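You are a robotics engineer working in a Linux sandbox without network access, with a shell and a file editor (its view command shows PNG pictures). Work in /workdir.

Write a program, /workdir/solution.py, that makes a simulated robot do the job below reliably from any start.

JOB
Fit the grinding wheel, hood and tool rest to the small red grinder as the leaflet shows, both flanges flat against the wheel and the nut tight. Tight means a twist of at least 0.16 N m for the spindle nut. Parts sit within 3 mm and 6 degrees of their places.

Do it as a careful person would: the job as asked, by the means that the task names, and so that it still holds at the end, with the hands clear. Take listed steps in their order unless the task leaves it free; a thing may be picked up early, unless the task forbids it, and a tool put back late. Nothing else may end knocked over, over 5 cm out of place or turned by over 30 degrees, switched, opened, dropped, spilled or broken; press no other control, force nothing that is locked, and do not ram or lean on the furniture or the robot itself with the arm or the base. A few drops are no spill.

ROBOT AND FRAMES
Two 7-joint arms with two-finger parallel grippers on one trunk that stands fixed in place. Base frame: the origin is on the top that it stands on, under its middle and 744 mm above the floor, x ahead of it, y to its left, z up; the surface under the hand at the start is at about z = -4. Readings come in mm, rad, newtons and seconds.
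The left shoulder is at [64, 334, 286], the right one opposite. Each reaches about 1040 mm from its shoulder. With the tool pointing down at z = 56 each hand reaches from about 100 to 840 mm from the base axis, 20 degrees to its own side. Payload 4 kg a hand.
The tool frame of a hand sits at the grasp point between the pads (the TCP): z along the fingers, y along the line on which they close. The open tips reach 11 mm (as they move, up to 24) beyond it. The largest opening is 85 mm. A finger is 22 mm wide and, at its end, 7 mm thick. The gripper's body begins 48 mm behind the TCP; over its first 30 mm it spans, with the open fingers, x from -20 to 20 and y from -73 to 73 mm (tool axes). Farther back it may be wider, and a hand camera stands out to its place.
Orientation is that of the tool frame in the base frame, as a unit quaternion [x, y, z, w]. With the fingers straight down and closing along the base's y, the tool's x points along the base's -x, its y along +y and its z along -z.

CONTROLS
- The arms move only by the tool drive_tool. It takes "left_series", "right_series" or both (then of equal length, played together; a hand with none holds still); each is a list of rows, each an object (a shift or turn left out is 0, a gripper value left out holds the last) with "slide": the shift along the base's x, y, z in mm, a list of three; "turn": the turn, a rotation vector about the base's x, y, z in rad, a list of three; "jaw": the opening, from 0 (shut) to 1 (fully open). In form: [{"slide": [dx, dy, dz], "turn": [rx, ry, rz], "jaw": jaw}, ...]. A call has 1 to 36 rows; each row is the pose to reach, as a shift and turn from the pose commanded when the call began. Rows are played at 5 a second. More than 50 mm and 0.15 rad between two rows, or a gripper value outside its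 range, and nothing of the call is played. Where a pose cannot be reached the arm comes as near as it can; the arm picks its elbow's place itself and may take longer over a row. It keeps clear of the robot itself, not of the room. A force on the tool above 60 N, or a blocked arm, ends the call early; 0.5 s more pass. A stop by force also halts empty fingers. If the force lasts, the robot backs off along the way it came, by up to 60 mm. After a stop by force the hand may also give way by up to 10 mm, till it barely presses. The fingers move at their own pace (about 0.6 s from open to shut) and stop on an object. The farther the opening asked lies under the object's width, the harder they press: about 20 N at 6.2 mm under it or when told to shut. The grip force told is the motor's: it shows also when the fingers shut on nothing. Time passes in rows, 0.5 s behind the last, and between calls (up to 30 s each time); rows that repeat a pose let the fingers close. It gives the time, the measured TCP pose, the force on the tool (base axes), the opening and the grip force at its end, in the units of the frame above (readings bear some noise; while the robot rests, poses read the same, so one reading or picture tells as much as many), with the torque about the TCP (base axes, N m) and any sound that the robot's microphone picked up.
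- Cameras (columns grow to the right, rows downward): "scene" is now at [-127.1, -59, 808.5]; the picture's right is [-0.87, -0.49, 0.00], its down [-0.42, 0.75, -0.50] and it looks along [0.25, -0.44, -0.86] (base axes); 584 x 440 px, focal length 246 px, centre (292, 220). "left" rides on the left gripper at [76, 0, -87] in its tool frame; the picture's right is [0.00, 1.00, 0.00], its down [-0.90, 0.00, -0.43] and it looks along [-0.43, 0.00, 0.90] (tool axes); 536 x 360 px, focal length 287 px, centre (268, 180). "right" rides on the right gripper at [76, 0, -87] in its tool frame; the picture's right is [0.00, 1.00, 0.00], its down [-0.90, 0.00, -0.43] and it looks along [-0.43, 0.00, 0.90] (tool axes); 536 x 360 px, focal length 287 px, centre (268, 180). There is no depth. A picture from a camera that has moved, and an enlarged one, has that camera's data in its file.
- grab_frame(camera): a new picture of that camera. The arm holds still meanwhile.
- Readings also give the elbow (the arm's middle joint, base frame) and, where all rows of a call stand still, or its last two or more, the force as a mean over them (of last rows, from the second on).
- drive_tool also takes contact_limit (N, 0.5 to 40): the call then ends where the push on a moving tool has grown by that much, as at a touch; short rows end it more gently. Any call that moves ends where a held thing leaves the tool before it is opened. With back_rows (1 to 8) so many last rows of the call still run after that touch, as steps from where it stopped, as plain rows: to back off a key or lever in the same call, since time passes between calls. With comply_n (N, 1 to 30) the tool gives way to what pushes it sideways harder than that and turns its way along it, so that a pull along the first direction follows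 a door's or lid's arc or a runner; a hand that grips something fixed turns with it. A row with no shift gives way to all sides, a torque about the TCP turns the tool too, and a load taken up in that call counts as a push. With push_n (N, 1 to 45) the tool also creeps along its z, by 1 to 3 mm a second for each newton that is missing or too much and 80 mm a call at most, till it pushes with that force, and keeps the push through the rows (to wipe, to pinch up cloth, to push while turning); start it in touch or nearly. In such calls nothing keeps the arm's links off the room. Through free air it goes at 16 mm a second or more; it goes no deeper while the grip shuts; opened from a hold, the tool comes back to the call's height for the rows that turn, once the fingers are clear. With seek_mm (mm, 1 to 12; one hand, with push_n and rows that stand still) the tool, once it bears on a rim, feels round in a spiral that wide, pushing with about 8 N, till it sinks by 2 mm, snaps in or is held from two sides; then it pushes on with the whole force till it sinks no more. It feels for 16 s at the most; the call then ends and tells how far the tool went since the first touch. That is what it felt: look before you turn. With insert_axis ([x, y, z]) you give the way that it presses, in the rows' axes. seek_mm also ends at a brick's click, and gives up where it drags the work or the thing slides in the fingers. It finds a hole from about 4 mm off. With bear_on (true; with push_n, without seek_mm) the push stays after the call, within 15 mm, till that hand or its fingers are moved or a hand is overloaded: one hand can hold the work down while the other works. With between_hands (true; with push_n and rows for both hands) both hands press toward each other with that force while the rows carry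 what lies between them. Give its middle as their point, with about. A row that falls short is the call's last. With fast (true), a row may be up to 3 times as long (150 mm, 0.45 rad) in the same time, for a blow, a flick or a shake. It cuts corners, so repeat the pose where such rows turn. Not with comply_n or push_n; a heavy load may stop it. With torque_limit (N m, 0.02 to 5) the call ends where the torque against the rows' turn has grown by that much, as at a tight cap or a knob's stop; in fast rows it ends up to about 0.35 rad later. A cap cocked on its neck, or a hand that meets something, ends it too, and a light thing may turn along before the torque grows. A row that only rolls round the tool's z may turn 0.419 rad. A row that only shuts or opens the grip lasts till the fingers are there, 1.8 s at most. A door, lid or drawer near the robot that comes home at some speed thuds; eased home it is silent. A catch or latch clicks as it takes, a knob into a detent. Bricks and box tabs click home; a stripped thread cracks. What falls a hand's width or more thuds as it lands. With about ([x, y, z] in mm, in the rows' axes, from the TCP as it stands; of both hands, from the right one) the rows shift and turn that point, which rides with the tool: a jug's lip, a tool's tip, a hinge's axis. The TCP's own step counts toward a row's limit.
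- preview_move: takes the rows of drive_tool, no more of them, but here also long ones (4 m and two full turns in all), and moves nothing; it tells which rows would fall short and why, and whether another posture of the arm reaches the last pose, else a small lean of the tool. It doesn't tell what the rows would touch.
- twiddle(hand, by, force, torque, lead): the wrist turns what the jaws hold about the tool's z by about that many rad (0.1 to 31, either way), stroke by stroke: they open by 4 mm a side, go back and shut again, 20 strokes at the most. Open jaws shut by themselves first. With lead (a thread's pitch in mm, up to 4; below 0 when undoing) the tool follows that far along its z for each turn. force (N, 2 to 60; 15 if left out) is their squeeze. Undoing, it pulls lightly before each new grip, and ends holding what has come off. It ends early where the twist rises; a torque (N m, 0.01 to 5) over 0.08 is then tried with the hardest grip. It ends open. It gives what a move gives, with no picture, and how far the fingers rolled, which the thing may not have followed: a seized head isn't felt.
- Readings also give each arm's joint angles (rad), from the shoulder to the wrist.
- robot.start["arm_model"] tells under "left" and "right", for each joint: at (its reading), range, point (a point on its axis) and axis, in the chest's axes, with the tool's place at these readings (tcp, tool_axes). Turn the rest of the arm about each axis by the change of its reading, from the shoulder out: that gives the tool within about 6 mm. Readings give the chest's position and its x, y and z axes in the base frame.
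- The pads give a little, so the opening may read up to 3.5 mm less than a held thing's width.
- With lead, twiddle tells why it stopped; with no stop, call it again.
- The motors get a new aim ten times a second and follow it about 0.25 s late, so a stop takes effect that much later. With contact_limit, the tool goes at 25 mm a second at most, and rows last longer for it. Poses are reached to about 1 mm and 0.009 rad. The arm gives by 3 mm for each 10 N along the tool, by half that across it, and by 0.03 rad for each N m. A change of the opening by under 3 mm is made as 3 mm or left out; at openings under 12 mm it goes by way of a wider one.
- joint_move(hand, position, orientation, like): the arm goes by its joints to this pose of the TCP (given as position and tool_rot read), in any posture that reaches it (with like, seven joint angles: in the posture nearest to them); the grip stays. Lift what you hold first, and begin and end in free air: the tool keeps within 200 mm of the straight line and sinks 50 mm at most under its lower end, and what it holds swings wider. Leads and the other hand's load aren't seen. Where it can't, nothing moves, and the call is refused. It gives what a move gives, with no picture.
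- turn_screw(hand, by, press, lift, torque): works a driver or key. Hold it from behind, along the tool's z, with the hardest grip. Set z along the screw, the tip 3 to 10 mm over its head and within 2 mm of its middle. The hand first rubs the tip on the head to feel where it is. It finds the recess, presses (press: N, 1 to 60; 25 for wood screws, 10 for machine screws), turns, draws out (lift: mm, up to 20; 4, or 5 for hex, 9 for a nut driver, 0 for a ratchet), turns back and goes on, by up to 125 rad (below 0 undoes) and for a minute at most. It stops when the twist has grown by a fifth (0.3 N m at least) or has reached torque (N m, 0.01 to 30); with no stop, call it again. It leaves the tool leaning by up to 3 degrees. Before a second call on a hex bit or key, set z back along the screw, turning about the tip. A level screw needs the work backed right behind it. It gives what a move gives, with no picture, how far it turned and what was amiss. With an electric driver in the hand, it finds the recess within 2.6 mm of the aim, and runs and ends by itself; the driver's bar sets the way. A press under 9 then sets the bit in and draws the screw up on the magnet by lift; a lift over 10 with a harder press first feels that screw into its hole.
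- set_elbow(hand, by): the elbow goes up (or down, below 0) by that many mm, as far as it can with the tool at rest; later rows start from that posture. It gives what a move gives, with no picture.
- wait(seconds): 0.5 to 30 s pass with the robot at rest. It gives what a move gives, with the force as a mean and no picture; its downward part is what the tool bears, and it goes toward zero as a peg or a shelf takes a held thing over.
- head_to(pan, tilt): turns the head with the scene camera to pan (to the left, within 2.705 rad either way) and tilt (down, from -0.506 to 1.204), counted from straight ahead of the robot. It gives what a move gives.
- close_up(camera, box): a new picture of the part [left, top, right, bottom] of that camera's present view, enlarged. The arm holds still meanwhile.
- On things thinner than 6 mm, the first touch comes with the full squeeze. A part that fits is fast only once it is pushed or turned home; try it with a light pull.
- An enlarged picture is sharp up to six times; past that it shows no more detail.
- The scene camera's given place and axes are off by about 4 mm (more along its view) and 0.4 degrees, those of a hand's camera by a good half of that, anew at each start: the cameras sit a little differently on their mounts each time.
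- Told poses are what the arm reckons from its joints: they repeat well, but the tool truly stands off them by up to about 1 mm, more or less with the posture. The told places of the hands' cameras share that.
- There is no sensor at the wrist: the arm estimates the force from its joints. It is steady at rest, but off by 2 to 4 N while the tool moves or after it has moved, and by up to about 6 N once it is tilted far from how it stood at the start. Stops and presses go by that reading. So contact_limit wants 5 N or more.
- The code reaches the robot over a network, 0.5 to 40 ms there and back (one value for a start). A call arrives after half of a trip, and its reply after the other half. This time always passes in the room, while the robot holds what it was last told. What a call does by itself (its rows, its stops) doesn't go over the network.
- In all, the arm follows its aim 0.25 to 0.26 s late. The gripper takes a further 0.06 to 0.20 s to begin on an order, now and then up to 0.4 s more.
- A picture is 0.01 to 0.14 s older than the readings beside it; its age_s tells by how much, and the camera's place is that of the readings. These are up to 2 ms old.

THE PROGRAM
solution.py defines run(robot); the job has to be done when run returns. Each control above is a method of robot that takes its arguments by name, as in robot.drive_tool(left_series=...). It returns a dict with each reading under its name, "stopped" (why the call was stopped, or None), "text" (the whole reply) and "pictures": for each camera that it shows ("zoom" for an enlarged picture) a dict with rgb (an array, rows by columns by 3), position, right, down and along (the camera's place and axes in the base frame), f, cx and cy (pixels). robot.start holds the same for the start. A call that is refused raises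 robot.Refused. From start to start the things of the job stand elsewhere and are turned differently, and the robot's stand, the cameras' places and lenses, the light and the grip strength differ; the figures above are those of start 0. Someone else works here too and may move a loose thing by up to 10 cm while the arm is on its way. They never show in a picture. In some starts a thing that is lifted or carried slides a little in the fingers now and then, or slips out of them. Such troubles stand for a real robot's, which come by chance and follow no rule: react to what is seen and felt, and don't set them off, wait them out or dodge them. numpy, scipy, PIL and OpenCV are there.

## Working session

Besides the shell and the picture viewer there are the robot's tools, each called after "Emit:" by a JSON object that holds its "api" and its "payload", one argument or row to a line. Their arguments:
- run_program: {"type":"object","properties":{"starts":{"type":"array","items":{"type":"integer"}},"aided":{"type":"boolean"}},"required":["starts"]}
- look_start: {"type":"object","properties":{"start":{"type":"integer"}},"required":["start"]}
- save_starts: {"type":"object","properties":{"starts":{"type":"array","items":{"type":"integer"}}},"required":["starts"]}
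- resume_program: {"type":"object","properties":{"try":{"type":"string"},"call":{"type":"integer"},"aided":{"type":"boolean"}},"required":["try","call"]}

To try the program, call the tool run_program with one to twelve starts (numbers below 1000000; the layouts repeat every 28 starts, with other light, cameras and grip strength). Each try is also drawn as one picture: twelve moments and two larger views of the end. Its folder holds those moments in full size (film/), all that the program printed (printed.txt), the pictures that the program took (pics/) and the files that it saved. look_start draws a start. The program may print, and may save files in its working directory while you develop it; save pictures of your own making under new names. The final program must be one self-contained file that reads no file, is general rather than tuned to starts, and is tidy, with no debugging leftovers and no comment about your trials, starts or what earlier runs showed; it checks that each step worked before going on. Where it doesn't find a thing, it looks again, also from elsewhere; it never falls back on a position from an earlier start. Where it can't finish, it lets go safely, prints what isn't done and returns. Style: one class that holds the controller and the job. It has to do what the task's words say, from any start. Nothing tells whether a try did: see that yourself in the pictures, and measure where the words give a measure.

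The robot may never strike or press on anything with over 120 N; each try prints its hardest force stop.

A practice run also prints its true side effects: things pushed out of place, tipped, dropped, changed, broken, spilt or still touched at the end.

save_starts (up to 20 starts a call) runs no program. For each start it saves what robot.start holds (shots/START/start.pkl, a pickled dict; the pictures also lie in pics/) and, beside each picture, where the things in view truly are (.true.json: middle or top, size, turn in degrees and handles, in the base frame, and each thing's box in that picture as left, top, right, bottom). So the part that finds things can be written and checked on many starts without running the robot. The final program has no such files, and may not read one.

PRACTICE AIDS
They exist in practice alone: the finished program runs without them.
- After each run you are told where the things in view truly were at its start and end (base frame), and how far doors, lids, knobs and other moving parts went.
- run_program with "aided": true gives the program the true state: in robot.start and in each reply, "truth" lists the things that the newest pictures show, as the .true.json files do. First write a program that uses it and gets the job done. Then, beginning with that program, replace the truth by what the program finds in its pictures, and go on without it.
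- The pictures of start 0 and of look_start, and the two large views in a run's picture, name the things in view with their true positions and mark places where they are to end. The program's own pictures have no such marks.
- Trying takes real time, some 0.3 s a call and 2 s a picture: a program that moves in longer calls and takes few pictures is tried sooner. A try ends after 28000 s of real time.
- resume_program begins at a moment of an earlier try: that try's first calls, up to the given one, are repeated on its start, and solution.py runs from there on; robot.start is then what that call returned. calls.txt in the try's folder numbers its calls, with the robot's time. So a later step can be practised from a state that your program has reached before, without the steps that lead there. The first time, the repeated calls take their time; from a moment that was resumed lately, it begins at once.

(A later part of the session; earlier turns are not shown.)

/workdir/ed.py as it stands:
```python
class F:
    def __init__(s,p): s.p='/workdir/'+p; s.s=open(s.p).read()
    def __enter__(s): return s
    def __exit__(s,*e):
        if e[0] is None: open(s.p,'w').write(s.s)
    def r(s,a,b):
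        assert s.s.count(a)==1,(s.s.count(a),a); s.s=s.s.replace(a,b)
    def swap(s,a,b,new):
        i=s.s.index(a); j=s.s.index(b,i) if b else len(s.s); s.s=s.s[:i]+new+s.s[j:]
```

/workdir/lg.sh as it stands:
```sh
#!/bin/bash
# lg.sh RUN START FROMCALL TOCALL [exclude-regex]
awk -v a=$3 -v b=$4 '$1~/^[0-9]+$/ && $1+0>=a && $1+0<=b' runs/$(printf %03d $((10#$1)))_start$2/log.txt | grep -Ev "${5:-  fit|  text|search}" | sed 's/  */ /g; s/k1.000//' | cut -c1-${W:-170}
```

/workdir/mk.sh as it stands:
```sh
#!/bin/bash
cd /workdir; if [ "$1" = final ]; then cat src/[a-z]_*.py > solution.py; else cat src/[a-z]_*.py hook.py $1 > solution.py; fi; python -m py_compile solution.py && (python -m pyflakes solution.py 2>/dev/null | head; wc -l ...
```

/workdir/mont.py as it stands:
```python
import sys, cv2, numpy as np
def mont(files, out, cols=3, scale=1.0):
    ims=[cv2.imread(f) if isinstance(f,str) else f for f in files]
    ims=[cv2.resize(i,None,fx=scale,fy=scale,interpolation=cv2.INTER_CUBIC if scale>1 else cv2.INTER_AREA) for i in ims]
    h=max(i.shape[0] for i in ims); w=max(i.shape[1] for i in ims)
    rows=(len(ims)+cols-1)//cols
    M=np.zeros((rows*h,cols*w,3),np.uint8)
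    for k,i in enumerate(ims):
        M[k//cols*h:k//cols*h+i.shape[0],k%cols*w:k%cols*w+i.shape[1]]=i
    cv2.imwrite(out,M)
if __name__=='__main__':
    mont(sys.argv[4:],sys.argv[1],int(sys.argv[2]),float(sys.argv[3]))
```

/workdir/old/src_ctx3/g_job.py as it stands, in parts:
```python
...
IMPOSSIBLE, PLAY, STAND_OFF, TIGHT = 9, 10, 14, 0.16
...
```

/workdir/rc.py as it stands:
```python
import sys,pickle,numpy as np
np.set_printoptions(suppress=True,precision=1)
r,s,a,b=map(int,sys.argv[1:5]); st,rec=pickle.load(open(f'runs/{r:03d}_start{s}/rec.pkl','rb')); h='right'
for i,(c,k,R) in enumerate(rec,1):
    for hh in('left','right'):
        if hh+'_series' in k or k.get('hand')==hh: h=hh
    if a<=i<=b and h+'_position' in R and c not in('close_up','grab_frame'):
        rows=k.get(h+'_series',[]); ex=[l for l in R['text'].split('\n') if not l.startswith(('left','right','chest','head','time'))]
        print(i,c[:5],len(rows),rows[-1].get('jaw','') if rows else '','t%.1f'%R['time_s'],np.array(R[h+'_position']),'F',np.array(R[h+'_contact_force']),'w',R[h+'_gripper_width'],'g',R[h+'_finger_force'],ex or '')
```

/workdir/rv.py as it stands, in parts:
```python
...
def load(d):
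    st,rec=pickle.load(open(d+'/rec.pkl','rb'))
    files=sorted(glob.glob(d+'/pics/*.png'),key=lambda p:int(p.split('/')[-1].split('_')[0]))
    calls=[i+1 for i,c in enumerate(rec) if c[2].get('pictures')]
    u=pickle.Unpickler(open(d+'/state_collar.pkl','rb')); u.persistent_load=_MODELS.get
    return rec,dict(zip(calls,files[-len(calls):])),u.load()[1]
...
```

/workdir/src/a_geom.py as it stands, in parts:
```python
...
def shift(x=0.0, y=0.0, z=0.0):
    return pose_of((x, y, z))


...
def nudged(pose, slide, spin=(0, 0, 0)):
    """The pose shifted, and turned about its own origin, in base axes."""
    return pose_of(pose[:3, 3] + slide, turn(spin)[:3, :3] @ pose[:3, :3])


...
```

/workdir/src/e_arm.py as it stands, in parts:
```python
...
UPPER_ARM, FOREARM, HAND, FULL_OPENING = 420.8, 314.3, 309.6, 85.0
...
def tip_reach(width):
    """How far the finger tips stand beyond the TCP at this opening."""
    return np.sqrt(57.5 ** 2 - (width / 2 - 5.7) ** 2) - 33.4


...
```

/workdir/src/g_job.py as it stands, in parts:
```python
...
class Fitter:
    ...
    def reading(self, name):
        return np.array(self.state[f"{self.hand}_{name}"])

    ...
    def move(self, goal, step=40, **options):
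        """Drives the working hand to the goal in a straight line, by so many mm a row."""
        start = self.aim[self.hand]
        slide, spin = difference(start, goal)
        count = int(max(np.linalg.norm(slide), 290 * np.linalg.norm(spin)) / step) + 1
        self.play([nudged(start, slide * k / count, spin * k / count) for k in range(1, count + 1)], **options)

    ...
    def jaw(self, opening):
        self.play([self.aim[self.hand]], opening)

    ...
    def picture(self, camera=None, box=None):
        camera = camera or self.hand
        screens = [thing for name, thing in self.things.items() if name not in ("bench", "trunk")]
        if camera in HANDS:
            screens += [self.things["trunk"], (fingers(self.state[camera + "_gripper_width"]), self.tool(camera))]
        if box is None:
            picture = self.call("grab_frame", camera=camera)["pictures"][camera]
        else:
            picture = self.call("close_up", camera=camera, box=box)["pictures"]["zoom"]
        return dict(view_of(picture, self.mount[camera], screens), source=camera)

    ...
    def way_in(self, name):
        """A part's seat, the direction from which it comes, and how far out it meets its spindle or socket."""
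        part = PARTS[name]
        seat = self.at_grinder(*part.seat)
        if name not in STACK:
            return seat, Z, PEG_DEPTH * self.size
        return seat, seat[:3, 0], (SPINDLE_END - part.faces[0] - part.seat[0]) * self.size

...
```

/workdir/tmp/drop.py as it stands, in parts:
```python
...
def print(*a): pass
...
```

Emit:
{"api": "run_program", "payload": {
  "starts": [124,125,126,127,128,129,130,131,132,133,134,135]
}}

```text
start 124: the program ran to its end; ended at 952 s after 643 calls; force stops 0; side effects: none; picture: runs/056_start124/film.png
truly, at the start (base frame, mm): spacer collar middle [265.0, 46.0, 20.0], turned -24.0 degrees; wheel flange middle [248.0, 9.0, 32.0], turned 156.0 degrees; grinding wheel middle [170.0, -163.0, 69.0], turned -24.0 degrees; wheel flange middle [209.0, -78.0, 32.0], turned -24.0 degrees; tool rest middle [313.0, 488.0, 38.0], turned -124.0 degrees; wheel hood middle [190.0, 509.0, 69.0], turned -51.0 degrees; spindle nut middle [192.0, -115.0, 25.0], turned -24.0 degrees; leaflet middle [498.0, 151.0, 130.0], turned -93.0 degrees; wheel rack middle [216.0, -63.0, 15.0], turned -114.0 degrees; peg holder middle [269.0, 505.0, 16.0], turned -51.0 degrees
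truly, at the end (base frame, mm): spacer collar middle [199.0, 167.0, 95.0], turned 2.0 degrees; grinding wheel middle [200.0, 143.0, 94.0], turned 2.0 degrees; wheel flange middle [200.0, 130.0, 95.0], turned 2.0 degrees; tool rest middle [122.0, 141.0, 71.0], turned -89.0 degrees; wheel hood middle [220.0, 143.0, 102.0], turned -89.0 degrees; spindle nut middle [201.0, 119.0, 96.0], turned -179.0 degrees; leaflet middle [498.0, 151.0, 130.0], turned -93.0 degrees; wheel rack middle [216.0, -63.0, 15.0], turned -114.0 degrees
the hood has slipped

start 125: the program ran to its end; ended at 963 s after 671 calls; force stops 0; side effects: none; picture: runs/056_start125/film.png
truly, at the start (base frame, mm): spacer collar middle [191.0, -4.0, 15.0], turned 11.0 degrees; wheel flange middle [199.0, -44.0, 27.0], turned -169.0 degrees; reducing bush middle [208.0, -89.0, 13.0], turned 11.0 degrees; grinding wheel middle [237.0, -232.0, 64.0], turned 11.0 degrees; wheel flange middle [218.0, -139.0, 27.0], turned 11.0 degrees; tool rest middle [377.0, 493.0, 23.0], turned -101.0 degrees; wheel hood middle [149.0, 569.0, 64.0], turned -95.0 degrees; spindle nut middle [226.0, -180.0, 20.0], turned 11.0 degrees; leaflet middle [541.0, 115.0, 123.0], turned -90.0 degrees; wheel rack middle [215.0, -123.0, 10.0], turned -79.0 degrees; peg holder middle [204.0, 511.0, 11.0], turned -95.0 degrees; burnt clutch shoe middle [295.0, 678.0, 4.0], turned -77.0 degrees
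truly, at the end (base frame, mm): spacer collar middle [245.0, 156.0, 91.0], turned 6.0 degrees; grinding wheel middle [247.0, 132.0, 90.0], turned 6.0 degrees; wheel flange middle [248.0, 119.0, 91.0], turned 6.0 degrees; tool rest middle [168.0, 123.0, 66.0], turned -84.0 degrees; wheel hood middle [267.0, 133.0, 98.0], turned -84.0 degrees; spindle nut middle [250.0, 107.0, 91.0], turned -174.0 degrees; leaflet middle [541.0, 115.0, 123.0], turned -90.0 degrees; wheel rack middle [215.0, -122.0, 10.0], turned -79.0 degrees
the bush has slipped
the nut has slipped
the nut is not where it should be

start 126: the program ran to its end; ended at 1104 s after 776 calls; force stops 0; side effects: none; picture: runs/056_start126/film.png
truly, at the start (base frame, mm): spacer collar middle [248.0, -303.0, 20.0], turned 15.0 degrees; wheel flange middle [259.0, -344.0, 32.0], turned -165.0 degrees; reducing bush middle [271.0, -389.0, 18.0], turned 15.0 degrees; grinding wheel middle [311.0, -533.0, 71.0], turned 15.0 degrees; wheel flange middle [285.0, -440.0, 32.0], turned 15.0 degrees; tool rest middle [342.0, 131.0, 28.0], turned 16.0 degrees; wheel hood middle [120.0, 192.0, 70.0], turned -67.0 degrees; spindle nut middle [296.0, -480.0, 25.0], turned 15.0 degrees; leaflet middle [510.0, -137.0, 139.0], turned -82.0 degrees; wheel rack middle [281.0, -423.0, 15.0], turned -75.0 degrees
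truly, at the end (base frame, mm): spacer collar middle [212.0, -155.0, 98.0], turned 1.0 degrees; wheel flange middle [213.0, -167.0, 98.0], turned -179.0 degrees; grinding wheel middle [213.0, -180.0, 97.0], turned 1.0 degrees; tool rest middle [132.0, -181.0, 73.0], turned -89.0 degrees; wheel hood middle [234.0, -179.0, 105.0], turned -89.0 degrees; spindle nut middle [213.0, -204.0, 98.0], turned 1.0 degrees; leaflet middle [510.0, -137.0, 139.0], turned -82.0 degrees; wheel rack middle [281.0, -423.0, 15.0], turned -75.0 degrees; peg holder middle [198.0, 166.0, 16.0], turned -66.0 degrees
the wheel has slipped

start 127: the program ran to its end; ended at 792 s after 548 calls; force stops 0; side effects: none; picture: runs/056_start127/film.png
truly, at the start (base frame, mm): wheel flange middle [90.0, -667.0, 25.0], turned 146.0 degrees; grinding wheel middle [-15.0, -824.0, 62.0], turned -34.0 degrees; wheel flange middle [37.0, -746.0, 25.0], turned -34.0 degrees; tool rest middle [397.0, -311.0, 21.0], turned -119.0 degrees; wheel hood middle [152.0, -121.0, 62.0], turned -84.0 degrees; spindle nut middle [14.0, -780.0, 19.0], turned -34.0 degrees; leaflet middle [465.0, -688.0, 128.0], turned -88.0 degrees; burnt clutch shoe middle [319.0, -36.0, 4.0], turned -87.0 degrees; burnt clutch shoe middle [325.0, 37.0, 10.0], turned -4.0 degrees; relined clutch shoe middle [331.0, 112.0, 3.0], turned -107.0 degrees; leaflet middle [541.0, 259.0, 128.0], turned -94.0 degrees
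truly, at the end (base frame, mm): spacer collar middle [176.0, -540.0, 89.0], turned -4.0 degrees; grinding wheel middle [175.0, -564.0, 88.0], turned -4.0 degrees; tool rest middle [97.0, -558.0, 65.0], turned -94.0 degrees; wheel hood middle [194.0, -565.0, 96.0], turned -94.0 degrees; spindle nut middle [173.0, -587.0, 89.0], turned -4.0 degrees; leaflet middle [465.0, -688.0, 128.0], turned -88.0 degrees; wheel rack middle [46.0, -732.0, 9.0], turned -124.0 degrees
the tool rest is not where it should be

start 128: the program ran to its end; ended at 837 s after 567 calls; force stops 0; side effects: none; picture: runs/056_start128/film.png
truly, at the start (base frame, mm): spacer collar middle [438.0, -104.0, 17.0], turned -28.0 degrees; wheel flange middle [419.0, -139.0, 29.0], turned 152.0 degrees; reducing bush middle [398.0, -178.0, 16.0], turned -28.0 degrees; grinding wheel middle [332.0, -303.0, 65.0], turned -28.0 degrees; wheel flange middle [375.0, -222.0, 29.0], turned -28.0 degrees; tool rest middle [338.0, 352.0, 34.0], turned -18.0 degrees; wheel hood middle [252.0, 396.0, 65.0], turned -87.0 degrees; spindle nut middle [356.0, -257.0, 22.0], turned -28.0 degrees; leaflet middle [619.0, 64.0, 129.0], turned -84.0 degrees; wheel rack middle [383.0, -207.0, 12.0], turned -118.0 degrees; peg holder middle [312.0, 348.0, 13.0], turned -87.0 degrees
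truly, at the end (base frame, mm): spacer collar middle [300.0, 65.0, 91.0], turned -178.0 degrees; grinding wheel middle [300.0, 42.0, 90.0], turned 2.0 degrees; wheel flange middle [301.0, 29.0, 91.0], turned 2.0 degrees; tool rest middle [224.0, 39.0, 67.0], turned -88.0 degrees; wheel hood middle [320.0, 42.0, 98.0], turned -88.0 degrees; spindle nut middle [301.0, 18.0, 91.0], turned 2.0 degrees; wheel rack middle [383.0, -207.0, 12.0], turned -118.0 degrees; leaflet middle [619.0, 64.0, 129.0], turned -84.0 degrees; peg holder middle [312.0, 348.0, 13.0], turned -87.0 degrees
the collar has slipped

start 129: the program ran to its end; ended at 820 s after 726 calls; force stops 0; side effects: none; picture: runs/056_start129/film.png
truly, at the start (base frame, mm): spacer collar middle [234.0, 40.0, 15.0], turned -32.0 degrees; wheel flange middle [211.0, 5.0, 27.0], turned 148.0 degrees; grinding wheel middle [107.0, -159.0, 65.0], turned -32.0 degrees; wheel flange middle [158.0, -78.0, 27.0], turned -32.0 degrees; tool rest middle [518.0, 294.0, 23.0], turned -59.0 degrees; wheel hood middle [413.0, 545.0, 65.0], turned -117.0 degrees; spindle nut middle [136.0, -113.0, 20.0], turned -32.0 degrees; leaflet middle [457.0, -86.0, 131.0], turned -131.0 degrees; peg holder middle [442.0, 470.0, 11.0], turned -117.0 degrees; relined clutch shoe middle [575.0, 596.0, 4.0], turned -136.0 degrees; wheel rack middle [168.0, -63.0, 10.0], turned -122.0 degrees; burnt clutch shoe middle [682.0, 499.0, 4.0], turned 55.0 degrees; relined clutch shoe middle [624.0, 652.0, 4.0], turned -127.0 degrees
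truly, at the end (base frame, mm): spacer collar middle [236.0, 46.0, 16.0], turned -23.0 degrees; wheel flange middle [210.0, 6.0, 27.0], turned 148.0 degrees; reducing bush middle [186.0, -34.0, 14.0], turned -32.0 degrees; grinding wheel middle [107.0, -158.0, 65.0], turned -32.0 degrees; wheel flange middle [158.0, -77.0, 27.0], turned -32.0 degrees; tool rest middle [518.0, 294.0, 23.0], turned -59.0 degrees; wheel hood middle [413.0, 545.0, 65.0], turned -117.0 degrees; spindle nut middle [136.0, -112.0, 21.0], turned -32.0 degrees; wheel rack middle [167.0, -62.0, 10.0], turned -122.0 degrees; leaflet middle [457.0, -86.0, 131.0], turned -131.0 degrees
the collar has slipped
the fingers missed the collar
the fingers missed the collar
the fingers missed the collar
the fingers missed the collar
the fingers missed the collar
the fingers missed the collar
the fingers missed the collar
the fingers missed the collar
the fingers missed the collar
the fingers missed the collar
the fingers missed the collar
the fingers missed the collar
the fingers missed the collar
the fingers missed the collar
the fingers missed the collar
the fingers missed the collar
the fingers missed the collar
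the fingers missed the collar
the fingers missed the collar
the fingers missed the collar
the fingers missed the collar
the fingers missed the collar
the fingers missed the collar
the collar cannot be fitted; not fitted: collar, inner flange, bush, wheel, outer flange, nut, hood, tool rest

start 130: the program ran to its end; ended at 921 s after 649 calls; force stops 0; side effects: none; picture: runs/056_start130/film.png
truly, at the start (base frame, mm): grinding wheel middle [222.0, -178.0, 67.0], turned 3.0 degrees; wheel flange middle [217.0, -84.0, 30.0], turned 3.0 degrees; tool rest middle [328.0, 469.0, 26.0], turned -129.0 degrees; wheel hood middle [132.0, 542.0, 67.0], turned -104.0 degrees; spindle nut middle [219.0, -125.0, 23.0], turned 3.0 degrees; leaflet middle [493.0, 175.0, 131.0], turned -97.0 degrees; burnt clutch shoe middle [367.0, 656.0, 8.0], turned -87.0 degrees; burnt clutch shoe middle [373.0, 730.0, 14.0], turned -4.0 degrees; wheel rack middle [216.0, -67.0, 13.0], turned -87.0 degrees; relined clutch shoe middle [378.0, 804.0, 7.0], turned -107.0 degrees; relined clutch shoe middle [228.0, 739.0, 7.0], turned -89.0 degrees; knurled nut middle [392.0, 876.0, 4.0], turned -94.0 degrees
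truly, at the end (base frame, mm): spacer collar middle [230.0, 150.0, 94.0], turned -4.0 degrees; grinding wheel middle [228.0, 126.0, 93.0], turned -4.0 degrees; wheel flange middle [227.0, 113.0, 94.0], turned -4.0 degrees; tool rest middle [149.0, 131.0, 70.0], turned -94.0 degrees; wheel hood middle [248.0, 125.0, 101.0], turned -94.0 degrees; spindle nut middle [226.0, 102.0, 95.0], turned -4.0 degrees; leaflet middle [493.0, 175.0, 131.0], turned -97.0 degrees; wheel rack middle [216.0, -67.0, 13.0], turned -87.0 degrees; peg holder middle [177.0, 476.0, 14.0], turned -104.0 degrees
the hood is not where it should be

start 131: the program ran to its end; ended at 695 s after 484 calls; force stops 0; side effects: none; picture: runs/056_start131/film.png
truly, at the start (base frame, mm): spacer collar middle [172.0, -552.0, 12.0], turned 7.0 degrees; wheel flange middle [177.0, -592.0, 23.0], turned -173.0 degrees; reducing bush middle [182.0, -637.0, 10.0], turned 7.0 degrees; grinding wheel middle [198.0, -777.0, 60.0], turned 7.0 degrees; wheel flange middle [188.0, -686.0, 23.0], turned 7.0 degrees; tool rest middle [215.0, -265.0, 29.0], turned -79.0 degrees; wheel hood middle [145.0, -230.0, 59.0], turned -67.0 degrees; spindle nut middle [192.0, -725.0, 17.0], turned 7.0 degrees; burnt clutch shoe middle [395.0, -14.0, 1.0], turned -79.0 degrees; wheel rack middle [186.0, -669.0, 7.0], turned -83.0 degrees; burnt clutch shoe middle [391.0, 61.0, 1.0], turned -86.0 degrees; relined clutch shoe middle [252.0, -24.0, 1.0], turned -90.0 degrees; relined clutch shoe middle [387.0, 134.0, 1.0], turned -99.0 degrees; relined clutch shoe middle [246.0, 50.0, 1.0], turned -81.0 degrees
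truly, at the end (base frame, mm): spacer collar middle [324.0, -531.0, 86.0], turned 4.0 degrees; wheel flange middle [324.0, -542.0, 86.0], turned -177.0 degrees; grinding wheel middle [325.0, -555.0, 85.0], turned 4.0 degrees; tool rest middle [249.0, -559.0, 62.0], turned -86.0 degrees; wheel hood middle [345.0, -553.0, 92.0], turned -86.0 degrees; spindle nut middle [327.0, -578.0, 86.0], turned 4.0 degrees; leaflet middle [583.0, -544.0, 128.0], turned -89.0 degrees; wheel rack middle [186.0, -669.0, 7.0], turned -83.0 degrees; peg holder middle [219.0, -255.0, 8.0], turned -67.0 degrees

start 132: the program ran to its end; ended at 731 s after 509 calls; force stops 0; side effects: none; picture: runs/056_start132/film.png
truly, at the start (base frame, mm): spacer collar middle [555.0, -459.0, 14.0], turned 46.0 degrees; wheel flange middle [584.0, -488.0, 26.0], turned -134.0 degrees; reducing bush middle [616.0, -519.0, 12.0], turned 46.0 degrees; grinding wheel middle [719.0, -619.0, 62.0], turned 46.0 degrees; wheel flange middle [652.0, -554.0, 26.0], turned 46.0 degrees; tool rest middle [369.0, -161.0, 22.0], turned -83.0 degrees; wheel hood middle [129.0, -163.0, 62.0], turned -35.0 degrees; spindle nut middle [681.0, -583.0, 19.0], turned 46.0 degrees; burnt clutch shoe middle [252.0, 70.0, 3.0], turned -45.0 degrees
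truly, at the end (base frame, mm): spacer collar middle [488.0, -397.0, 89.0], turned 38.0 degrees; wheel flange middle [495.0, -406.0, 89.0], turned -142.0 degrees; reducing bush middle [503.0, -416.0, 88.0], turned 38.0 degrees; grinding wheel middle [503.0, -416.0, 88.0], turned 38.0 degrees; wheel flange middle [511.0, -426.0, 89.0], turned 38.0 degrees; tool rest middle [442.0, -464.0, 65.0], turned -52.0 degrees; wheel hood middle [519.0, -404.0, 95.0], turned -52.0 degrees; spindle nut middle [518.0, -435.0, 89.0], turned -142.0 degrees; leaflet middle [771.0, -284.0, 118.0], turned -39.0 degrees; wheel rack middle [640.0, -543.0, 9.0], turned -44.0 degrees

start 133: the program ran to its end; ended at 894 s after 629 calls; force stops 0; side effects: none; picture: runs/056_start133/film.png
truly, at the start (base frame, mm): spacer collar middle [125.0, 1.0, 12.0], turned 27.0 degrees; wheel flange middle [144.0, -36.0, 24.0], turned -153.0 degrees; reducing bush middle [165.0, -77.0, 10.0], turned 27.0 degrees; grinding wheel middle [231.0, -207.0, 61.0], turned 27.0 degrees; wheel flange middle [188.0, -123.0, 24.0], turned 27.0 degrees; tool rest middle [368.0, 430.0, 20.0], turned -74.0 degrees; wheel hood middle [160.0, 532.0, 61.0], turned -71.0 degrees; spindle nut middle [207.0, -160.0, 17.0], turned 27.0 degrees; leaflet middle [604.0, 111.0, 130.0], turned -96.0 degrees; wheel rack middle [180.0, -108.0, 7.0], turned -63.0 degrees; peg holder middle [234.0, 501.0, 8.0], turned -71.0 degrees
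truly, at the end (base frame, mm): spacer collar middle [299.0, 154.0, 88.0], turned -2.0 degrees; grinding wheel middle [298.0, 129.0, 88.0], turned -2.0 degrees; wheel flange middle [297.0, 117.0, 88.0], turned -3.0 degrees; tool rest middle [218.0, 133.0, 64.0], turned -92.0 degrees; wheel hood middle [318.0, 129.0, 95.0], turned -92.0 degrees; spindle nut middle [297.0, 105.0, 89.0], turned 178.0 degrees; wheel rack middle [180.0, -108.0, 7.0], turned -63.0 degrees; leaflet middle [604.0, 111.0, 130.0], turned -96.0 degrees

start 134: the program ran to its end; ended at 1015 s after 719 calls; force stops 0; side effects: none; picture: runs/056_start134/film.png
truly, at the start (base frame, mm): spacer collar middle [236.0, -699.0, 15.0], turned -33.0 degrees; wheel flange middle [215.0, -732.0, 26.0], turned 147.0 degrees; reducing bush middle [190.0, -769.0, 13.0], turned -33.0 degrees; grinding wheel middle [114.0, -885.0, 62.0], turned -33.0 degrees; wheel flange middle [163.0, -810.0, 26.0], turned -33.0 degrees; tool rest middle [200.0, -303.0, 22.0], turned 101.0 degrees; wheel hood middle [336.0, -220.0, 62.0], turned -70.0 degrees; spindle nut middle [142.0, -843.0, 20.0], turned -33.0 degrees; burnt clutch shoe middle [379.0, -70.0, 5.0], turned -87.0 degrees; burnt clutch shoe middle [385.0, 5.0, 5.0], turned -94.0 degrees; relined clutch shoe middle [391.0, 78.0, 4.0], turned -107.0 degrees; leaflet middle [600.0, 226.0, 126.0], turned -94.0 degrees; peg holder middle [407.0, -249.0, 11.0], turned -70.0 degrees; knurled nut middle [405.0, 149.0, 1.0], turned -94.0 degrees; wheel rack middle [172.0, -796.0, 10.0], turned -123.0 degrees; relined clutch shoe middle [235.0, -61.0, 4.0], turned -98.0 degrees
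truly, at the end (base frame, mm): spacer collar middle [238.0, -572.0, 88.0], turned -4.0 degrees; grinding wheel middle [237.0, -595.0, 87.0], turned -4.0 degrees; tool rest middle [161.0, -590.0, 64.0], turned -94.0 degrees; wheel hood middle [256.0, -597.0, 94.0], turned -94.0 degrees; spindle nut middle [235.0, -618.0, 88.0], turned 176.0 degrees; leaflet middle [437.0, -608.0, 126.0], turned -95.0 degrees; wheel rack middle [172.0, -796.0, 10.0], turned -123.0 degrees
the hood is not where it should be
the hood has slipped

start 135: the program ran to its end; ended at 1161 s after 801 calls; force stops 0; side effects: none; picture: runs/056_start135/film.png
truly, at the start (base frame, mm): spacer collar middle [269.0, -480.0, 14.0], turned 0.0 degrees; wheel flange middle [268.0, -520.0, 26.0], turned 180.0 degrees; reducing bush middle [268.0, -565.0, 13.0], turned 0.0 degrees; grinding wheel middle [267.0, -708.0, 63.0], turned 0.0 degrees; wheel flange middle [268.0, -615.0, 26.0], turned 0.0 degrees; tool rest middle [218.0, -100.0, 32.0], turned 49.0 degrees; wheel hood middle [145.0, -42.0, 62.0], turned -86.0 degrees; spindle nut middle [268.0, -655.0, 20.0], turned 0.0 degrees; burnt clutch shoe middle [420.0, 104.0, 5.0], turned -89.0 degrees; burnt clutch shoe middle [428.0, 179.0, 5.0], turned -96.0 degrees; wheel rack middle [268.0, -599.0, 10.0], turned -90.0 degrees; leaflet middle [528.0, -344.0, 130.0], turned -85.0 degrees; relined clutch shoe middle [436.0, 252.0, 4.0], turned -109.0 degrees; relined clutch shoe middle [276.0, 118.0, 4.0], turned -100.0 degrees
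truly, at the end (base frame, mm): spacer collar middle [264.0, -395.0, 89.0], turned -6.0 degrees; wheel flange middle [263.0, -406.0, 89.0], turned -7.0 degrees; reducing bush middle [262.0, -418.0, 89.0], turned -7.0 degrees; grinding wheel middle [262.0, -418.0, 88.0], turned -7.0 degrees; wheel flange middle [261.0, -431.0, 89.0], turned -7.0 degrees; tool rest middle [185.0, -411.0, 65.0], turned -96.0 degrees; wheel hood middle [281.0, -420.0, 96.0], turned -96.0 degrees; spindle nut middle [259.0, -442.0, 89.0], turned -6.0 degrees; leaflet middle [528.0, -344.0, 130.0], turned -85.0 degrees; wheel rack middle [268.0, -598.0, 10.0], turned -90.0 degrees; peg holder middle [206.0, -90.0, 10.0], turned -86.0 degrees
the collar has slipped
the collar has slipped
the inner flange has slipped
the inner flange has slipped
the nut turns no farther, but its twist reads low
```

```bash
cd /workdir && cat pv.py; ls runs/056_start129/pics/*.png | wc -l; awk '{printf "%s:%s ", $1, substr($4,1,2)}' runs/056_start129/calls.txt | cut -c300-1100; echo; ls runs/056_start135/film; ls runs/056_start135/pics/*.png | wc -l
```

```text
import sys,glob,cv2
from mont import mont
# pv.py RUN:START:n,n : pictures by their file number
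ims=[]
for a in sys.argv[1:]:
    r,s,ns=a.split(':'); d=f'runs/{int(r):03d}_start{s}'
    for n in ns.split(','):
        f=glob.glob(f'{d}/film/{int(n[1:]):02d}_*' if n[0]=='f' else f'{d}/pics/{int(n):03d}_*.png')[0]
        p=cv2.resize(cv2.imread(f),(536,360)); cv2.putText(p,f'{s}:{n}',(3,14),0,.5,(0,255,255)); ims.append(p)
mont(ims,'tmp/m.png',min(3,len(ims)) if len(ims)!=4 else 2,1)
214
:dr 53:dr 54:dr 55:dr 56:dr 57:dr 58:se 59:dr 60:dr 61:gr 62:cl 63:cl 64:dr 65:se 66:dr 67:dr 68:jo 69:jo 70:dr 71:se 72:dr 73:dr 74:gr 75:cl 76:dr 77:se 78:dr 79:dr 80:gr 81:cl 82:cl 83:cl 84:dr 85:se 86:dr 87:dr 88:gr 89:cl 90:dr 91:se 92:dr 93:dr 94:gr 95:cl 96:cl 97:dr 98:se 99:dr 100:dr 101:cl 102:dr 103:cl 104:dr 105:dr 106:dr 107:dr 108:dr 109:dr 110:dr 111:dr 112:se 113:dr 114:dr 115:gr 116:cl 117:cl 118:cl 119:dr 120:se 121:dr 122:dr 123:gr 124:cl 125:dr 126:se 127:dr 128:dr 129:cl 130:dr 131:cl 132:dr 133:dr 134:dr 135:dr 136:dr 137:dr 138:dr 139:se 140:dr 141:dr 142:gr 143:cl 144:cl 145:dr 146:se 147:dr 148:dr 149:gr 150:cl 151:dr 152:se 153:dr 154:dr 155:cl 156:dr 157:cl 158:dr 159:dr 160:dr 161:dr 162:dr 163:dr 164:dr 165:se 166:dr 167:dr 168:gr 169:cl 170:cl 171:dr 172:se 173:

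00_0s.png
01_34s.png
02_77s.png
03_126s.png
04_182s.png
05_256s.png
06_403s.png
07_569s.png
08_742s.png
09_868s.png
10_1015s.png
11_1161s.png
132
```

```bash
cd /workdir && cat > pc.py <<'EOF'
import sys,glob,cv2
from mont import mont
# pc.py RUN:START:call,call : pictures by their call number (the last picture up to that call)
ims=[]
for a in sys.argv[1:]:
    r,s,ns=a.split(':'); d=f'runs/{int(r):03d}_start{s}'
    calls=[int(l.split()[0]) for l in open(d+'/calls.txt') if 'grab_frame' in l or 'close_up' in l]
    files=sorted(glob.glob(d+'/pics/*.png'),key=lambda p:int(p.split('/')[-1].split('_')[0]))[-len(calls):]
    for n in ns.split(','):
        f=glob.glob(f'{d}/film/{int(n[1:]):02d}_*')[0] if n[0]=='f' else files[sum(c<=int(n) for c in calls)-1]
        p=cv2.resize(cv2.imread(f),(536,360)); cv2.putText(p,f'{s}:{n}',(3,14),0,.5,(0,255,255)); ims.append(p)
mont(ims,'tmp/m.png',min(3,len(ims)) if len(ims)!=4 else 2,1)
EOF
grep -n "close_up\|grab" runs/056_start135/calls.txt | awk -F'[: ]' '{printf "%s%s ",$2,substr($5,1,1)}'; python pc.py 56:129:103,116,124,129,131,157
```

```text
2c 4g 7c 9g 12g 13c 14c 15c 16c 17c 19g 20c 26g 27c 32g 33c 38g 39c 44g 45c 63g 64c 65c 70g 71c 76g 77c 78c 79c 80c 81c 82c 87g 88c 93g 94c 95c 100c 102c 115g 116c 117c 118c 119c 120c 121c 126g 127c 132c 134c 149g 150c 151c 152c 153c 154c 155c 160g 161c 166c 168c 178g 179c 187c 192c 194c 210g 211c 212c 217g 218c 224c 226c 237g 238c 246c 251c 253c 262g 263c 271c 276c 278c 288g 289c 298c 299c 304c 306c 315g 316c 324c 329c 331c 341g 342c 356g 358c 371c 384c 397c 410c 423c 436c 449c 462c 475c 488c 501c 526c 551c 576c 612c 648c 685c 724c 741c 746c 748c 758g 759c 767c 773c 775c 785g 786c 794c 799g 801c 
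```

View /workdir/tmp/m.png

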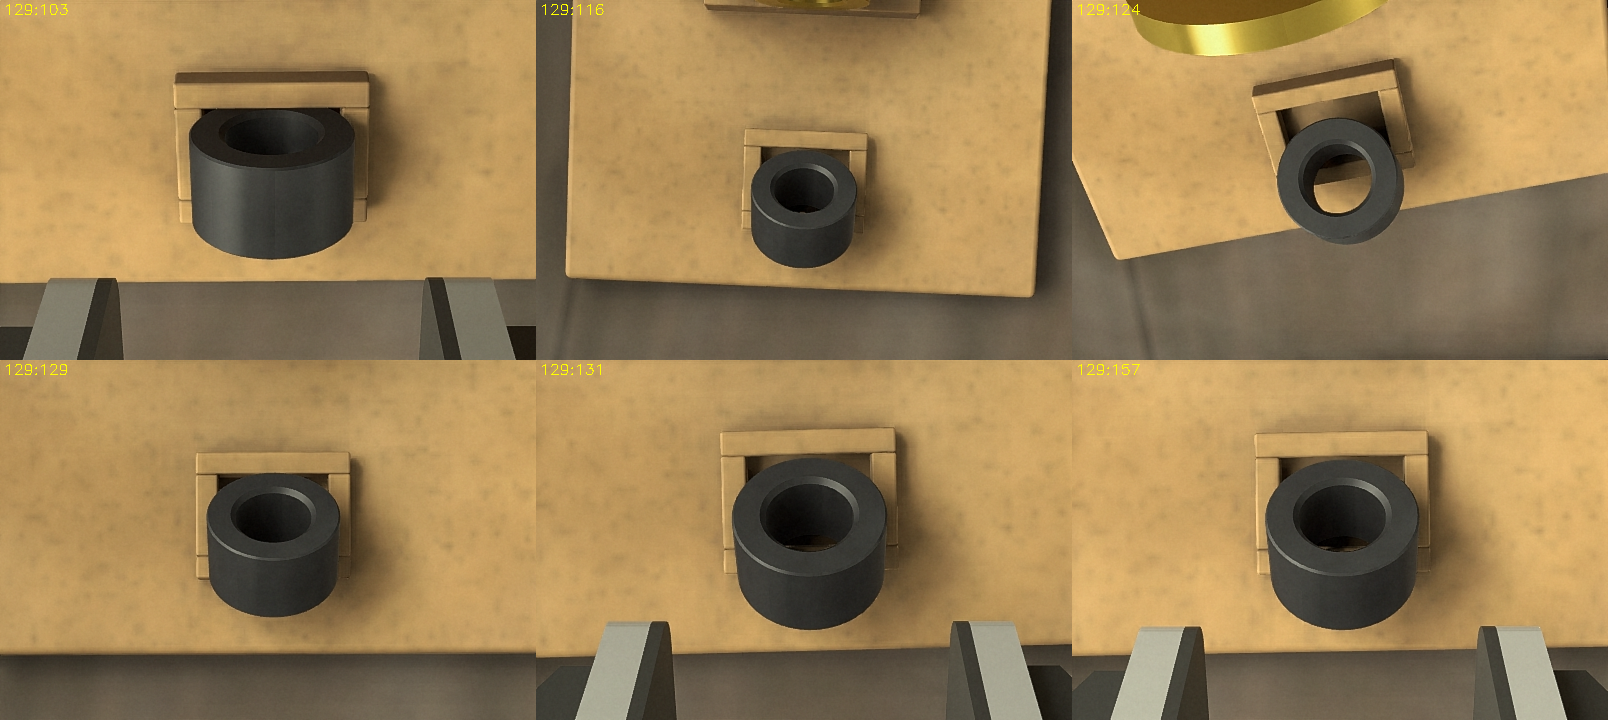

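```bash
cd /workdir && ./mk.sh
```

```text
1897 solution.py
```

Emit:
{"api": "run_program", "payload": {
  "starts": [129,135],
  "aided": true
}}

```text
start 129: the program ran to its end; ended at 1062 s after 702 calls; force stops 0; side effects: none; picture: runs/057_start129/film.png
truly, at the start (base frame, mm): spacer collar middle [234.0, 40.0, 15.0], turned -32.0 degrees; wheel flange middle [211.0, 5.0, 27.0], turned 148.0 degrees; grinding wheel middle [107.0, -159.0, 65.0], turned -32.0 degrees; wheel flange middle [158.0, -78.0, 27.0], turned -32.0 degrees; tool rest middle [518.0, 294.0, 23.0], turned -59.0 degrees; wheel hood middle [413.0, 545.0, 65.0], turned -117.0 degrees; spindle nut middle [136.0, -113.0, 20.0], turned -32.0 degrees; leaflet middle [457.0, -86.0, 131.0], turned -131.0 degrees; peg holder middle [442.0, 470.0, 11.0], turned -117.0 degrees; relined clutch shoe middle [575.0, 596.0, 4.0], turned -136.0 degrees; wheel rack middle [168.0, -63.0, 10.0], turned -122.0 degrees; burnt clutch shoe middle [682.0, 499.0, 4.0], turned 55.0 degrees; relined clutch shoe middle [624.0, 652.0, 4.0], turned -127.0 degrees
truly, at the end (base frame, mm): spacer collar middle [263.0, 186.0, 92.0], turned -42.0 degrees; wheel flange middle [255.0, 177.0, 92.0], turned 137.0 degrees; grinding wheel middle [246.0, 168.0, 91.0], turned -42.0 degrees; wheel flange middle [238.0, 158.0, 92.0], turned -43.0 degrees; tool rest middle [187.0, 221.0, 67.0], turned -132.0 degrees; wheel hood middle [260.0, 153.0, 99.0], turned -132.0 degrees; spindle nut middle [230.0, 149.0, 92.0], turned 138.0 degrees; wheel rack middle [168.0, -63.0, 10.0], turned -122.0 degrees; leaflet middle [457.0, -86.0, 131.0], turned -131.0 degrees
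the hood has slipped
the hood has slipped
the hood has slipped
the tool rest has slipped
the tool rest has slipped
the tool rest has slipped

start 135: the program ran to its end; ended at 876 s after 584 calls; force stops 0; side effects: none; picture: runs/057_start135/film.png
truly, at the start (base frame, mm): spacer collar middle [269.0, -480.0, 14.0], turned 0.0 degrees; wheel flange middle [268.0, -520.0, 26.0], turned 180.0 degrees; reducing bush middle [268.0, -565.0, 13.0], turned 0.0 degrees; grinding wheel middle [267.0, -708.0, 63.0], turned 0.0 degrees; wheel flange middle [268.0, -615.0, 26.0], turned 0.0 degrees; tool rest middle [218.0, -100.0, 32.0], turned 49.0 degrees; wheel hood middle [145.0, -42.0, 62.0], turned -86.0 degrees; spindle nut middle [268.0, -655.0, 20.0], turned 0.0 degrees; burnt clutch shoe middle [420.0, 104.0, 5.0], turned -89.0 degrees; burnt clutch shoe middle [428.0, 179.0, 5.0], turned -96.0 degrees; wheel rack middle [268.0, -599.0, 10.0], turned -90.0 degrees; leaflet middle [528.0, -344.0, 130.0], turned -85.0 degrees; relined clutch shoe middle [436.0, 252.0, 4.0], turned -109.0 degrees; relined clutch shoe middle [276.0, 118.0, 4.0], turned -100.0 degrees
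truly, at the end (base frame, mm): spacer collar middle [264.0, -395.0, 89.0], turned -6.0 degrees; wheel flange middle [263.0, -406.0, 89.0], turned 173.0 degrees; reducing bush middle [262.0, -418.0, 89.0], turned -6.0 degrees; grinding wheel middle [262.0, -418.0, 88.0], turned -7.0 degrees; wheel flange middle [261.0, -431.0, 89.0], turned -7.0 degrees; tool rest middle [185.0, -410.0, 65.0], turned -96.0 degrees; wheel hood middle [282.0, -420.0, 96.0], turned -96.0 degrees; spindle nut middle [259.0, -442.0, 89.0], turned -6.0 degrees; leaflet middle [528.0, -344.0, 130.0], turned -85.0 degrees; wheel rack middle [268.0, -599.0, 10.0], turned -90.0 degrees; peg holder middle [206.0, -90.0, 10.0], turned -86.0 degrees
```

```bash
cd /workdir && grep -h THUMB runs/057*/log.txt | sed 's/  */ /g' | cut -c1-230; grep "OFF nut" runs/057_start135/log.txt | awk '{printf "%s ", $5}'; echo; W=170 ./lg.sh 57 129 100 165 "  text|search|travel|jm|fit.*(sight|held)" | head -20; python rc.py 57 129 130 137
```

```text
 426 579 THUMB -0.10 press 27 [-2 -1 -2][ 0 -1 -3][ 1 7 -3][ 2 10 -4][ 2 14 -4][ 2 18 -3][ 4 21 -4][ 5 26 -5][ 1 20 -9][ 0 -1 -2][-1 -2 -1]
 488 652 THUMB 0.27 press 27 [-3 -1 -2][-1 0 -1][-1 7 -2][ 0 10 -3][-1 14 -4][ 0 18 -5][ 3 22 -6][ 4 26 -4][ 4 29 -6][10 28 12][-1 0 -2][ 0 -1 -1]
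 486 739 THUMB 0.16 press 27 [-1 1 1][-1 0 1][3 7 3][ 3 12 2][ 5 17 1][ 5 21 1][ 7 26 0][ 8 30 1][ 7 29 9][0 0 2][0 1 0]
 523 786 THUMB 0.26 press 30 [-2 1 1][-1 0 1][ 3 8 -1][ 4 11 1][ 6 16 0][ 6 20 0][ 8 25 -1][ 8 29 -2][10 35 -1][15 37 12][1 1 0][-2 0 2]
12.4 11.5 10.8 9.8 8.8 8.0 6.7 6.1 5.2 4.4 2.7 2.3 1.3 0.8 0.8 0.7 0.7 
 109 148 held collar [-0.1 -0.5 19.6] ERR [ 0.5 -0.1 -0.5] true [209.0, 126.0, 92.0] yaw -41.0 tilt 90 G [267.6 191.2 92.3] y-131.7 t0.0 k0.980
 112 158 push True [-0.5 0.2 -0.6] F [14.1 0.7 1.7] ERR [ 0.6 0.4 -0.4] true [263.0, 186.0, 92.0] yaw -42.0 tilt 90
 117 162 sight collar [262.9 186.2 92.3] y-132.3 t1.0 k0.980 ERR [-0.1 0.2 0.3] true [263.0, 186.0, 92.0] yaw -42.0 tilt 90
 117 162 OFF collar 0.4 0.021 [ 0.3 -0.2 0. ]
 117 162 note collar [263.2 186.2 92.3] y-131.7 t0.0 k0.980 ERR [0.2 0.2 0.3] true [263.0, 186.0, 92.0] yaw -42.0 tilt 90
 117 162 PLAN inner flange left final w47 c0.0 tips [ 0. 0. -8.] z [ 0. -0. -1.] x [1. 0. 0.] tilts 0 0
 122 167 sight inner flange [210. 3.7 26.6] y-122.5 t0.0 k0.985 ERR [ 0.3 0.8 -0.4] true [211.0, 5.0, 27.0] yaw 148.0 tilt 90
 124 168 sight inner flange [210.6 3.7 26.6] y-122.5 t0.0 k0.988 ERR [ 1. 0.8 -0.4] true [211.0, 5.0, 27.0] yaw 148.0 tilt 90
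 134 181 held inner flange [-0.2 -0.1 13.1] ERR [ 0.7 0.4 -0.4] true [210.0, 127.0, 92.0] yaw 138.0 tilt 90 G [267.5 191.3 92.3] y-131.6 t0.0 k0.980
 137 189 push True [-0.4 -0.4 -0.1] F [12.7 1.1 1.8] ERR [ 0.4 0.3 -0.8] true [255.0, 178.0, 93.0] yaw 138.0 tilt 90
 142 194 sight inner flange [253.3 175.5 92.4] y-131.9 t0.0 k0.980 ERR [-0.1 0.3 0.4] true [255.0, 177.0, 92.0] yaw 138.0 tilt 90
 142 194 OFF inner flange 0.7 0.004 [ 0.7 -0.1 0.2]
 142 194 note inner flange [253.8 176. 92.3] y-131.6 t0.0 k0.980 ERR [0.4 0.8 0.3] true [255.0, 177.0, 92.0] yaw 138.0 tilt 90
 142 194 PLAN bush left final w19 c1.1 tips [ 6. 0. -3.2] z [ 0. -0. -1.] x [1. 0. 0.] tilts 0 0
 147 200 sight bush [186.6 -33.8 12.7] y-122.5 t0.0 k0.986 ERR [ 0.6 0.2 -0.3] true [186.0, -34.0, 13.0] yaw -32.0 tilt 90
 149 202 sight bush [186.9 -33.8 12.7] y-122.5 t0.0 k0.990 ERR [ 0.9 0.2 -0.3] true [186.0, -34.0, 13.0] yaw -32.0 tilt 90
 159 214 held bush [-6. -0.5 20.4] ERR [ 0.6 0.8 -0.5] true [209.0, 125.0, 93.0] yaw -42.0 tilt 90 G [267.7 191.6 92.3] y-131.6 t0.0 k0.980
 162 221 push True [-0.2 0.3 -0.2] F [15.5 -0.6 1.2] ERR [0.6 0.5 0. ] true [247.0, 168.0, 92.0] yaw -42.0 tilt 90
130 set_e 0  t177.2 [210.3   3.7  72.2] F [-0.7  0.4 -0.2] w 46.8 g 29.9 
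131 drive 10  t179.7 [208.8 125.7 105.2] F [ 0.2 -0.3  0.4] w 46.8 g 29.6 
132 drive 1  t180.6 [208.9 125.5 104.7] F [-0.1 -0.2 -0.1] w 46.8 g 29.7 
135 drive 1  t181.9 [215.8 133.7 105. ] F [-0.7  0.2 -0.3] w 46.8 g 29.7 
136 drive 29  t188.2 [253.4 176.  105. ] F [ 0.1 -0.3  1. ] w 46.8 g 30.0 
137 drive 3  t189.3 [253.6 176.5 105.3] F [ -7.6 -10.2   1.8] w 46.8 g 29.6 
```

```bash
cd /workdir && python - <<'EOF'
from ed import F
with F('src/g_job.py') as f:
    f.r('''        aside, sink = FULL_OPENING / 2 - radius - 2, tip_reach(2 * radius) - tip_reach(FULL_OPENING)
''','''        aside, sink = FULL_OPENING / 2 - radius - 2, tip_reach(2 * radius) - tip_reach(FULL_OPENING) + 3
''')
    f.r('''        along = np.cross(self.way_in("nut")[1], onto)
''','''        along = np.cross(self.way_in("nut")[1], onto)
        pose = nudged(pose, -6 * along)
''')
    f.r('''        self.jaw(0)
        width = self.reading("gripper_width")
        if abs(width - grasp.width) > min(4, 0.7 * grasp.width):
''','''        for back in (2, 4, None):
            self.jaw(0)
            width = self.reading("gripper_width")
            if width < grasp.width + 2 or not back:
                break
            self.jaw(grasp.width + PLAY)  # the tips have caught what the part lies on
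            self.move(goal @ shift(z=-back))
        if abs(width - grasp.width) > min(4, 0.7 * grasp.width):
            self.blocked.append(goal)
''')
EOF
python - <<'EOF'
import glob,pickle,numpy as np,re,collections
# widths read at the grip against the planned width, by part
D=collections.defaultdict(list)
for d in sorted(glob.glob('/workdir/runs/0[3-5]*')):
    try: rec=pickle.load(open(d+'/rec.pkl','rb'))[1]; L=open(d+'/log.txt').read().split('\n')
    except Exception: continue
    for l in L:
        m=re.match(r' *(\d+) +\d+ PLAN (.*?) (left|right) .* w(\d+) c',l)
        if not m: continue
        n,h=int(m[1]),m[3]; op=None
        for c,k,R in rec[n:n+40]:
            rows=k.get(h+'_series')
            if rows and 'jaw' in rows[-1]:
                if rows[-1]['jaw']==0:
                    if op and op<1: D[m[2]].append((round(R[h+'_gripper_width']-(op*85-10),1),d[-12:],n))
                    break
                op=rows[-1]['jaw']
for k,v in D.items():
    a=np.array([x[0] for x in v]); print(k,len(a),np.percentile(a,[1,10,50,90,99]).round(1),[x for x in v if x[0]>1.2][:8])
EOF
python pc.py 56:135:246,724,801
```

```text
collar 130 [-0.7 -0.4 -0.1  0.1  2.1] [(2.9, '/040_start74', 80), (4.0, '/052_start74', 93)]
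inner flange 132 [-1.  -0.6 -0.3 -0.1  0.2] []
bush 128 [-0.7 -0.3 -0.1  0.1  0.7] [(1.4, '/034_start42', 154)]
wheel 133 [-0.5 -0.1  0.   0.2  0.3] []
outer flange 165 [-0.7 -0.6 -0.2  0.   0.2] []
nut 142 [-0.6 -0.5 -0.2  0.2  0.5] [(1.6, '/051_start92', 223)]
hood 133 [-2.8 -0.2 -0.1  0.2  0.4] []
tool rest 185 [-0.5 -0.3  0.   0.6  0.9] []
```

View /workdir/tmp/m.png

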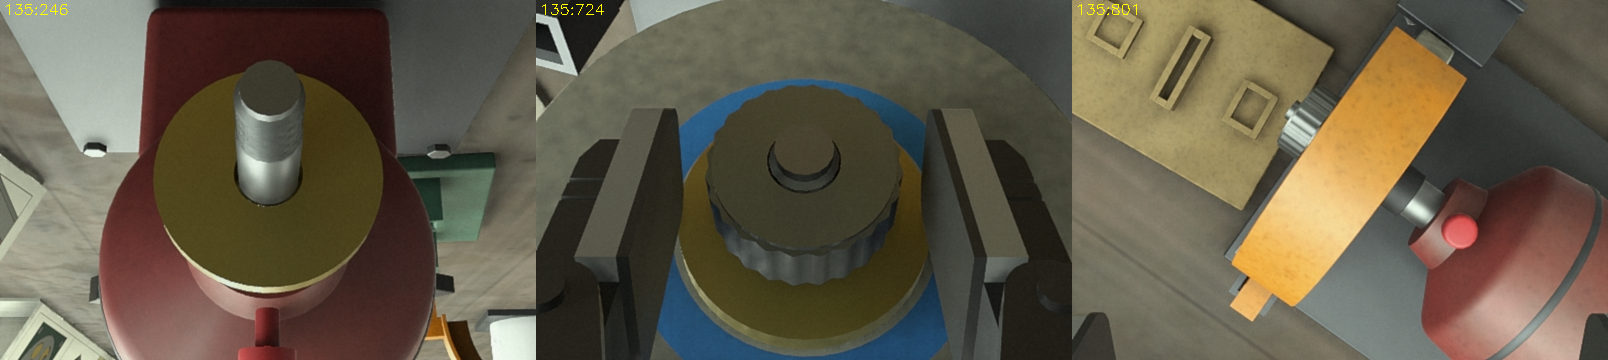

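```bash
cd /workdir && W=170 ./lg.sh 52 74 90 112 "  text|search|travel|jm|fit" | head; python rc.py 52 74 101 108; W=170 ./lg.sh 40 74 80 100 "  text|search|travel|jm|fit" | head -5; python rc.py 40 74 87 92
```

```text
 93 139 note rack [216.7 -67.2 -2.8] y-87.3 t0.0 k0.971 ERR [ 0.7 -0.2 -0.3] true [216.0, -67.0, 13.0] yaw -87.0 tilt 0
 93 139 PLAN collar left final w22 c0.9 tips [ 5.2 0. -4. ] z [-0.2 -0. -1. ] x [ 1. 0. -0.2] tilts 11 11
 98 151 sight collar [210. 53.6 17.1] y-87.6 t0.0 k0.971 ERR [ 1. -0.4 -0.9] true [209.0, 54.0, 18.0] yaw 3.0 tilt 90
 100 152 sight collar [209.4 54.7 17.1] y-87.5 t0.0 k0.979 ERR [ 0.4 0.7 -0.9] true [209.0, 54.0, 18.0] yaw 3.0 tilt 90
 104 158 !! take the collar has slipped 
101 drive 1 0.380486089774204 t152.9 [210.2  35.8  80.7] F [ 1.3  0.5 -1.2] w 32.9 g 0.1 
102 drive 2  t155.2 [208.8  45.6  36. ] F [ 1.1  1.1 -2. ] w 32.9 g 0.1 
103 drive 1 0.0 t156.3 [209.3  45.3  36.1] F [ 1.   1.2 -0.9] w 26.3 g 23.1 
104 drive 5  t157.8 [209.8  45.2  70.6] F [ 1.2  1.4 -2.6] w 21.8 g 22.9 
105 drive 3  t159.1 [209.2  45.1 107.5] F [ 0.5  1.  -1.9] w 21.8 g 22.1 
106 set_e 0  t161.5 [209.2  45.  106.8] F [-0.2  1.8 -1.4] w 21.8 g 22.7 
107 drive 33  t168.6 [110.4 -29.5 106.6] F [-0.4  0.6 -3.3] w 21.8 g 22.5 
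108 drive 4  t169.9 [110.6 -29.1  57.2] F [ 0.3  0.2 -1.6] w 21.8 g 23.0 
 80 126 note rack [217.2 -66.7 -2.5] y-87.3 t0.0 k0.971 ERR [ 1.2 0.3 -0. ] true [216.0, -67.0, 13.0] yaw -87.0 tilt 0
 80 126 PLAN collar left final w22 c0.9 tips [ 5.2 0. -4. ] z [-0.2 -0. -1. ] x [ 1. 0. -0.2] tilts 11 11
 84 137 sight collar [209.9 53.5 17.3] y-87.1 t0.0 k0.969 ERR [ 0.9 -0.5 -0.7] true [209.0, 54.0, 18.0] yaw 3.0 tilt 90
 86 139 sight collar [209.5 54.6 17.3] y-87.4 t0.0 k0.976 ERR [ 0.5 0.6 -0.7] true [209.0, 54.0, 18.0] yaw 3.0 tilt 90
 90 145 !! take the collar has slipped 
87 drive 1 0.38029574112949244 t139.8 [210.6  35.6  80.7] F [ 0.2  0.3 -1.8] w 32.9 g 0.1 
88 drive 2  t142.2 [210.   44.8  36.9] F [ 0.9  2.1 -0.9] w 32.9 g 0.1 
89 drive 1 0.0 t143.1 [209.9  44.5  36.7] F [-0.4  2.6 -0.7] w 25.2 g 22.4 
90 drive 5  t144.6 [209.9  45.   71.1] F [ 0.7  1.9 -3.1] w 21.8 g 22.4 
91 drive 3  t146.0 [209.7  44.6 107.2] F [-0.9  2.6 -1.6] w 21.8 g 22.8 
92 drive 33  t153.1 [112.3 -30.2 107. ] F [ 0.8  1.6 -2.4] w 21.8 g 23.1 
```

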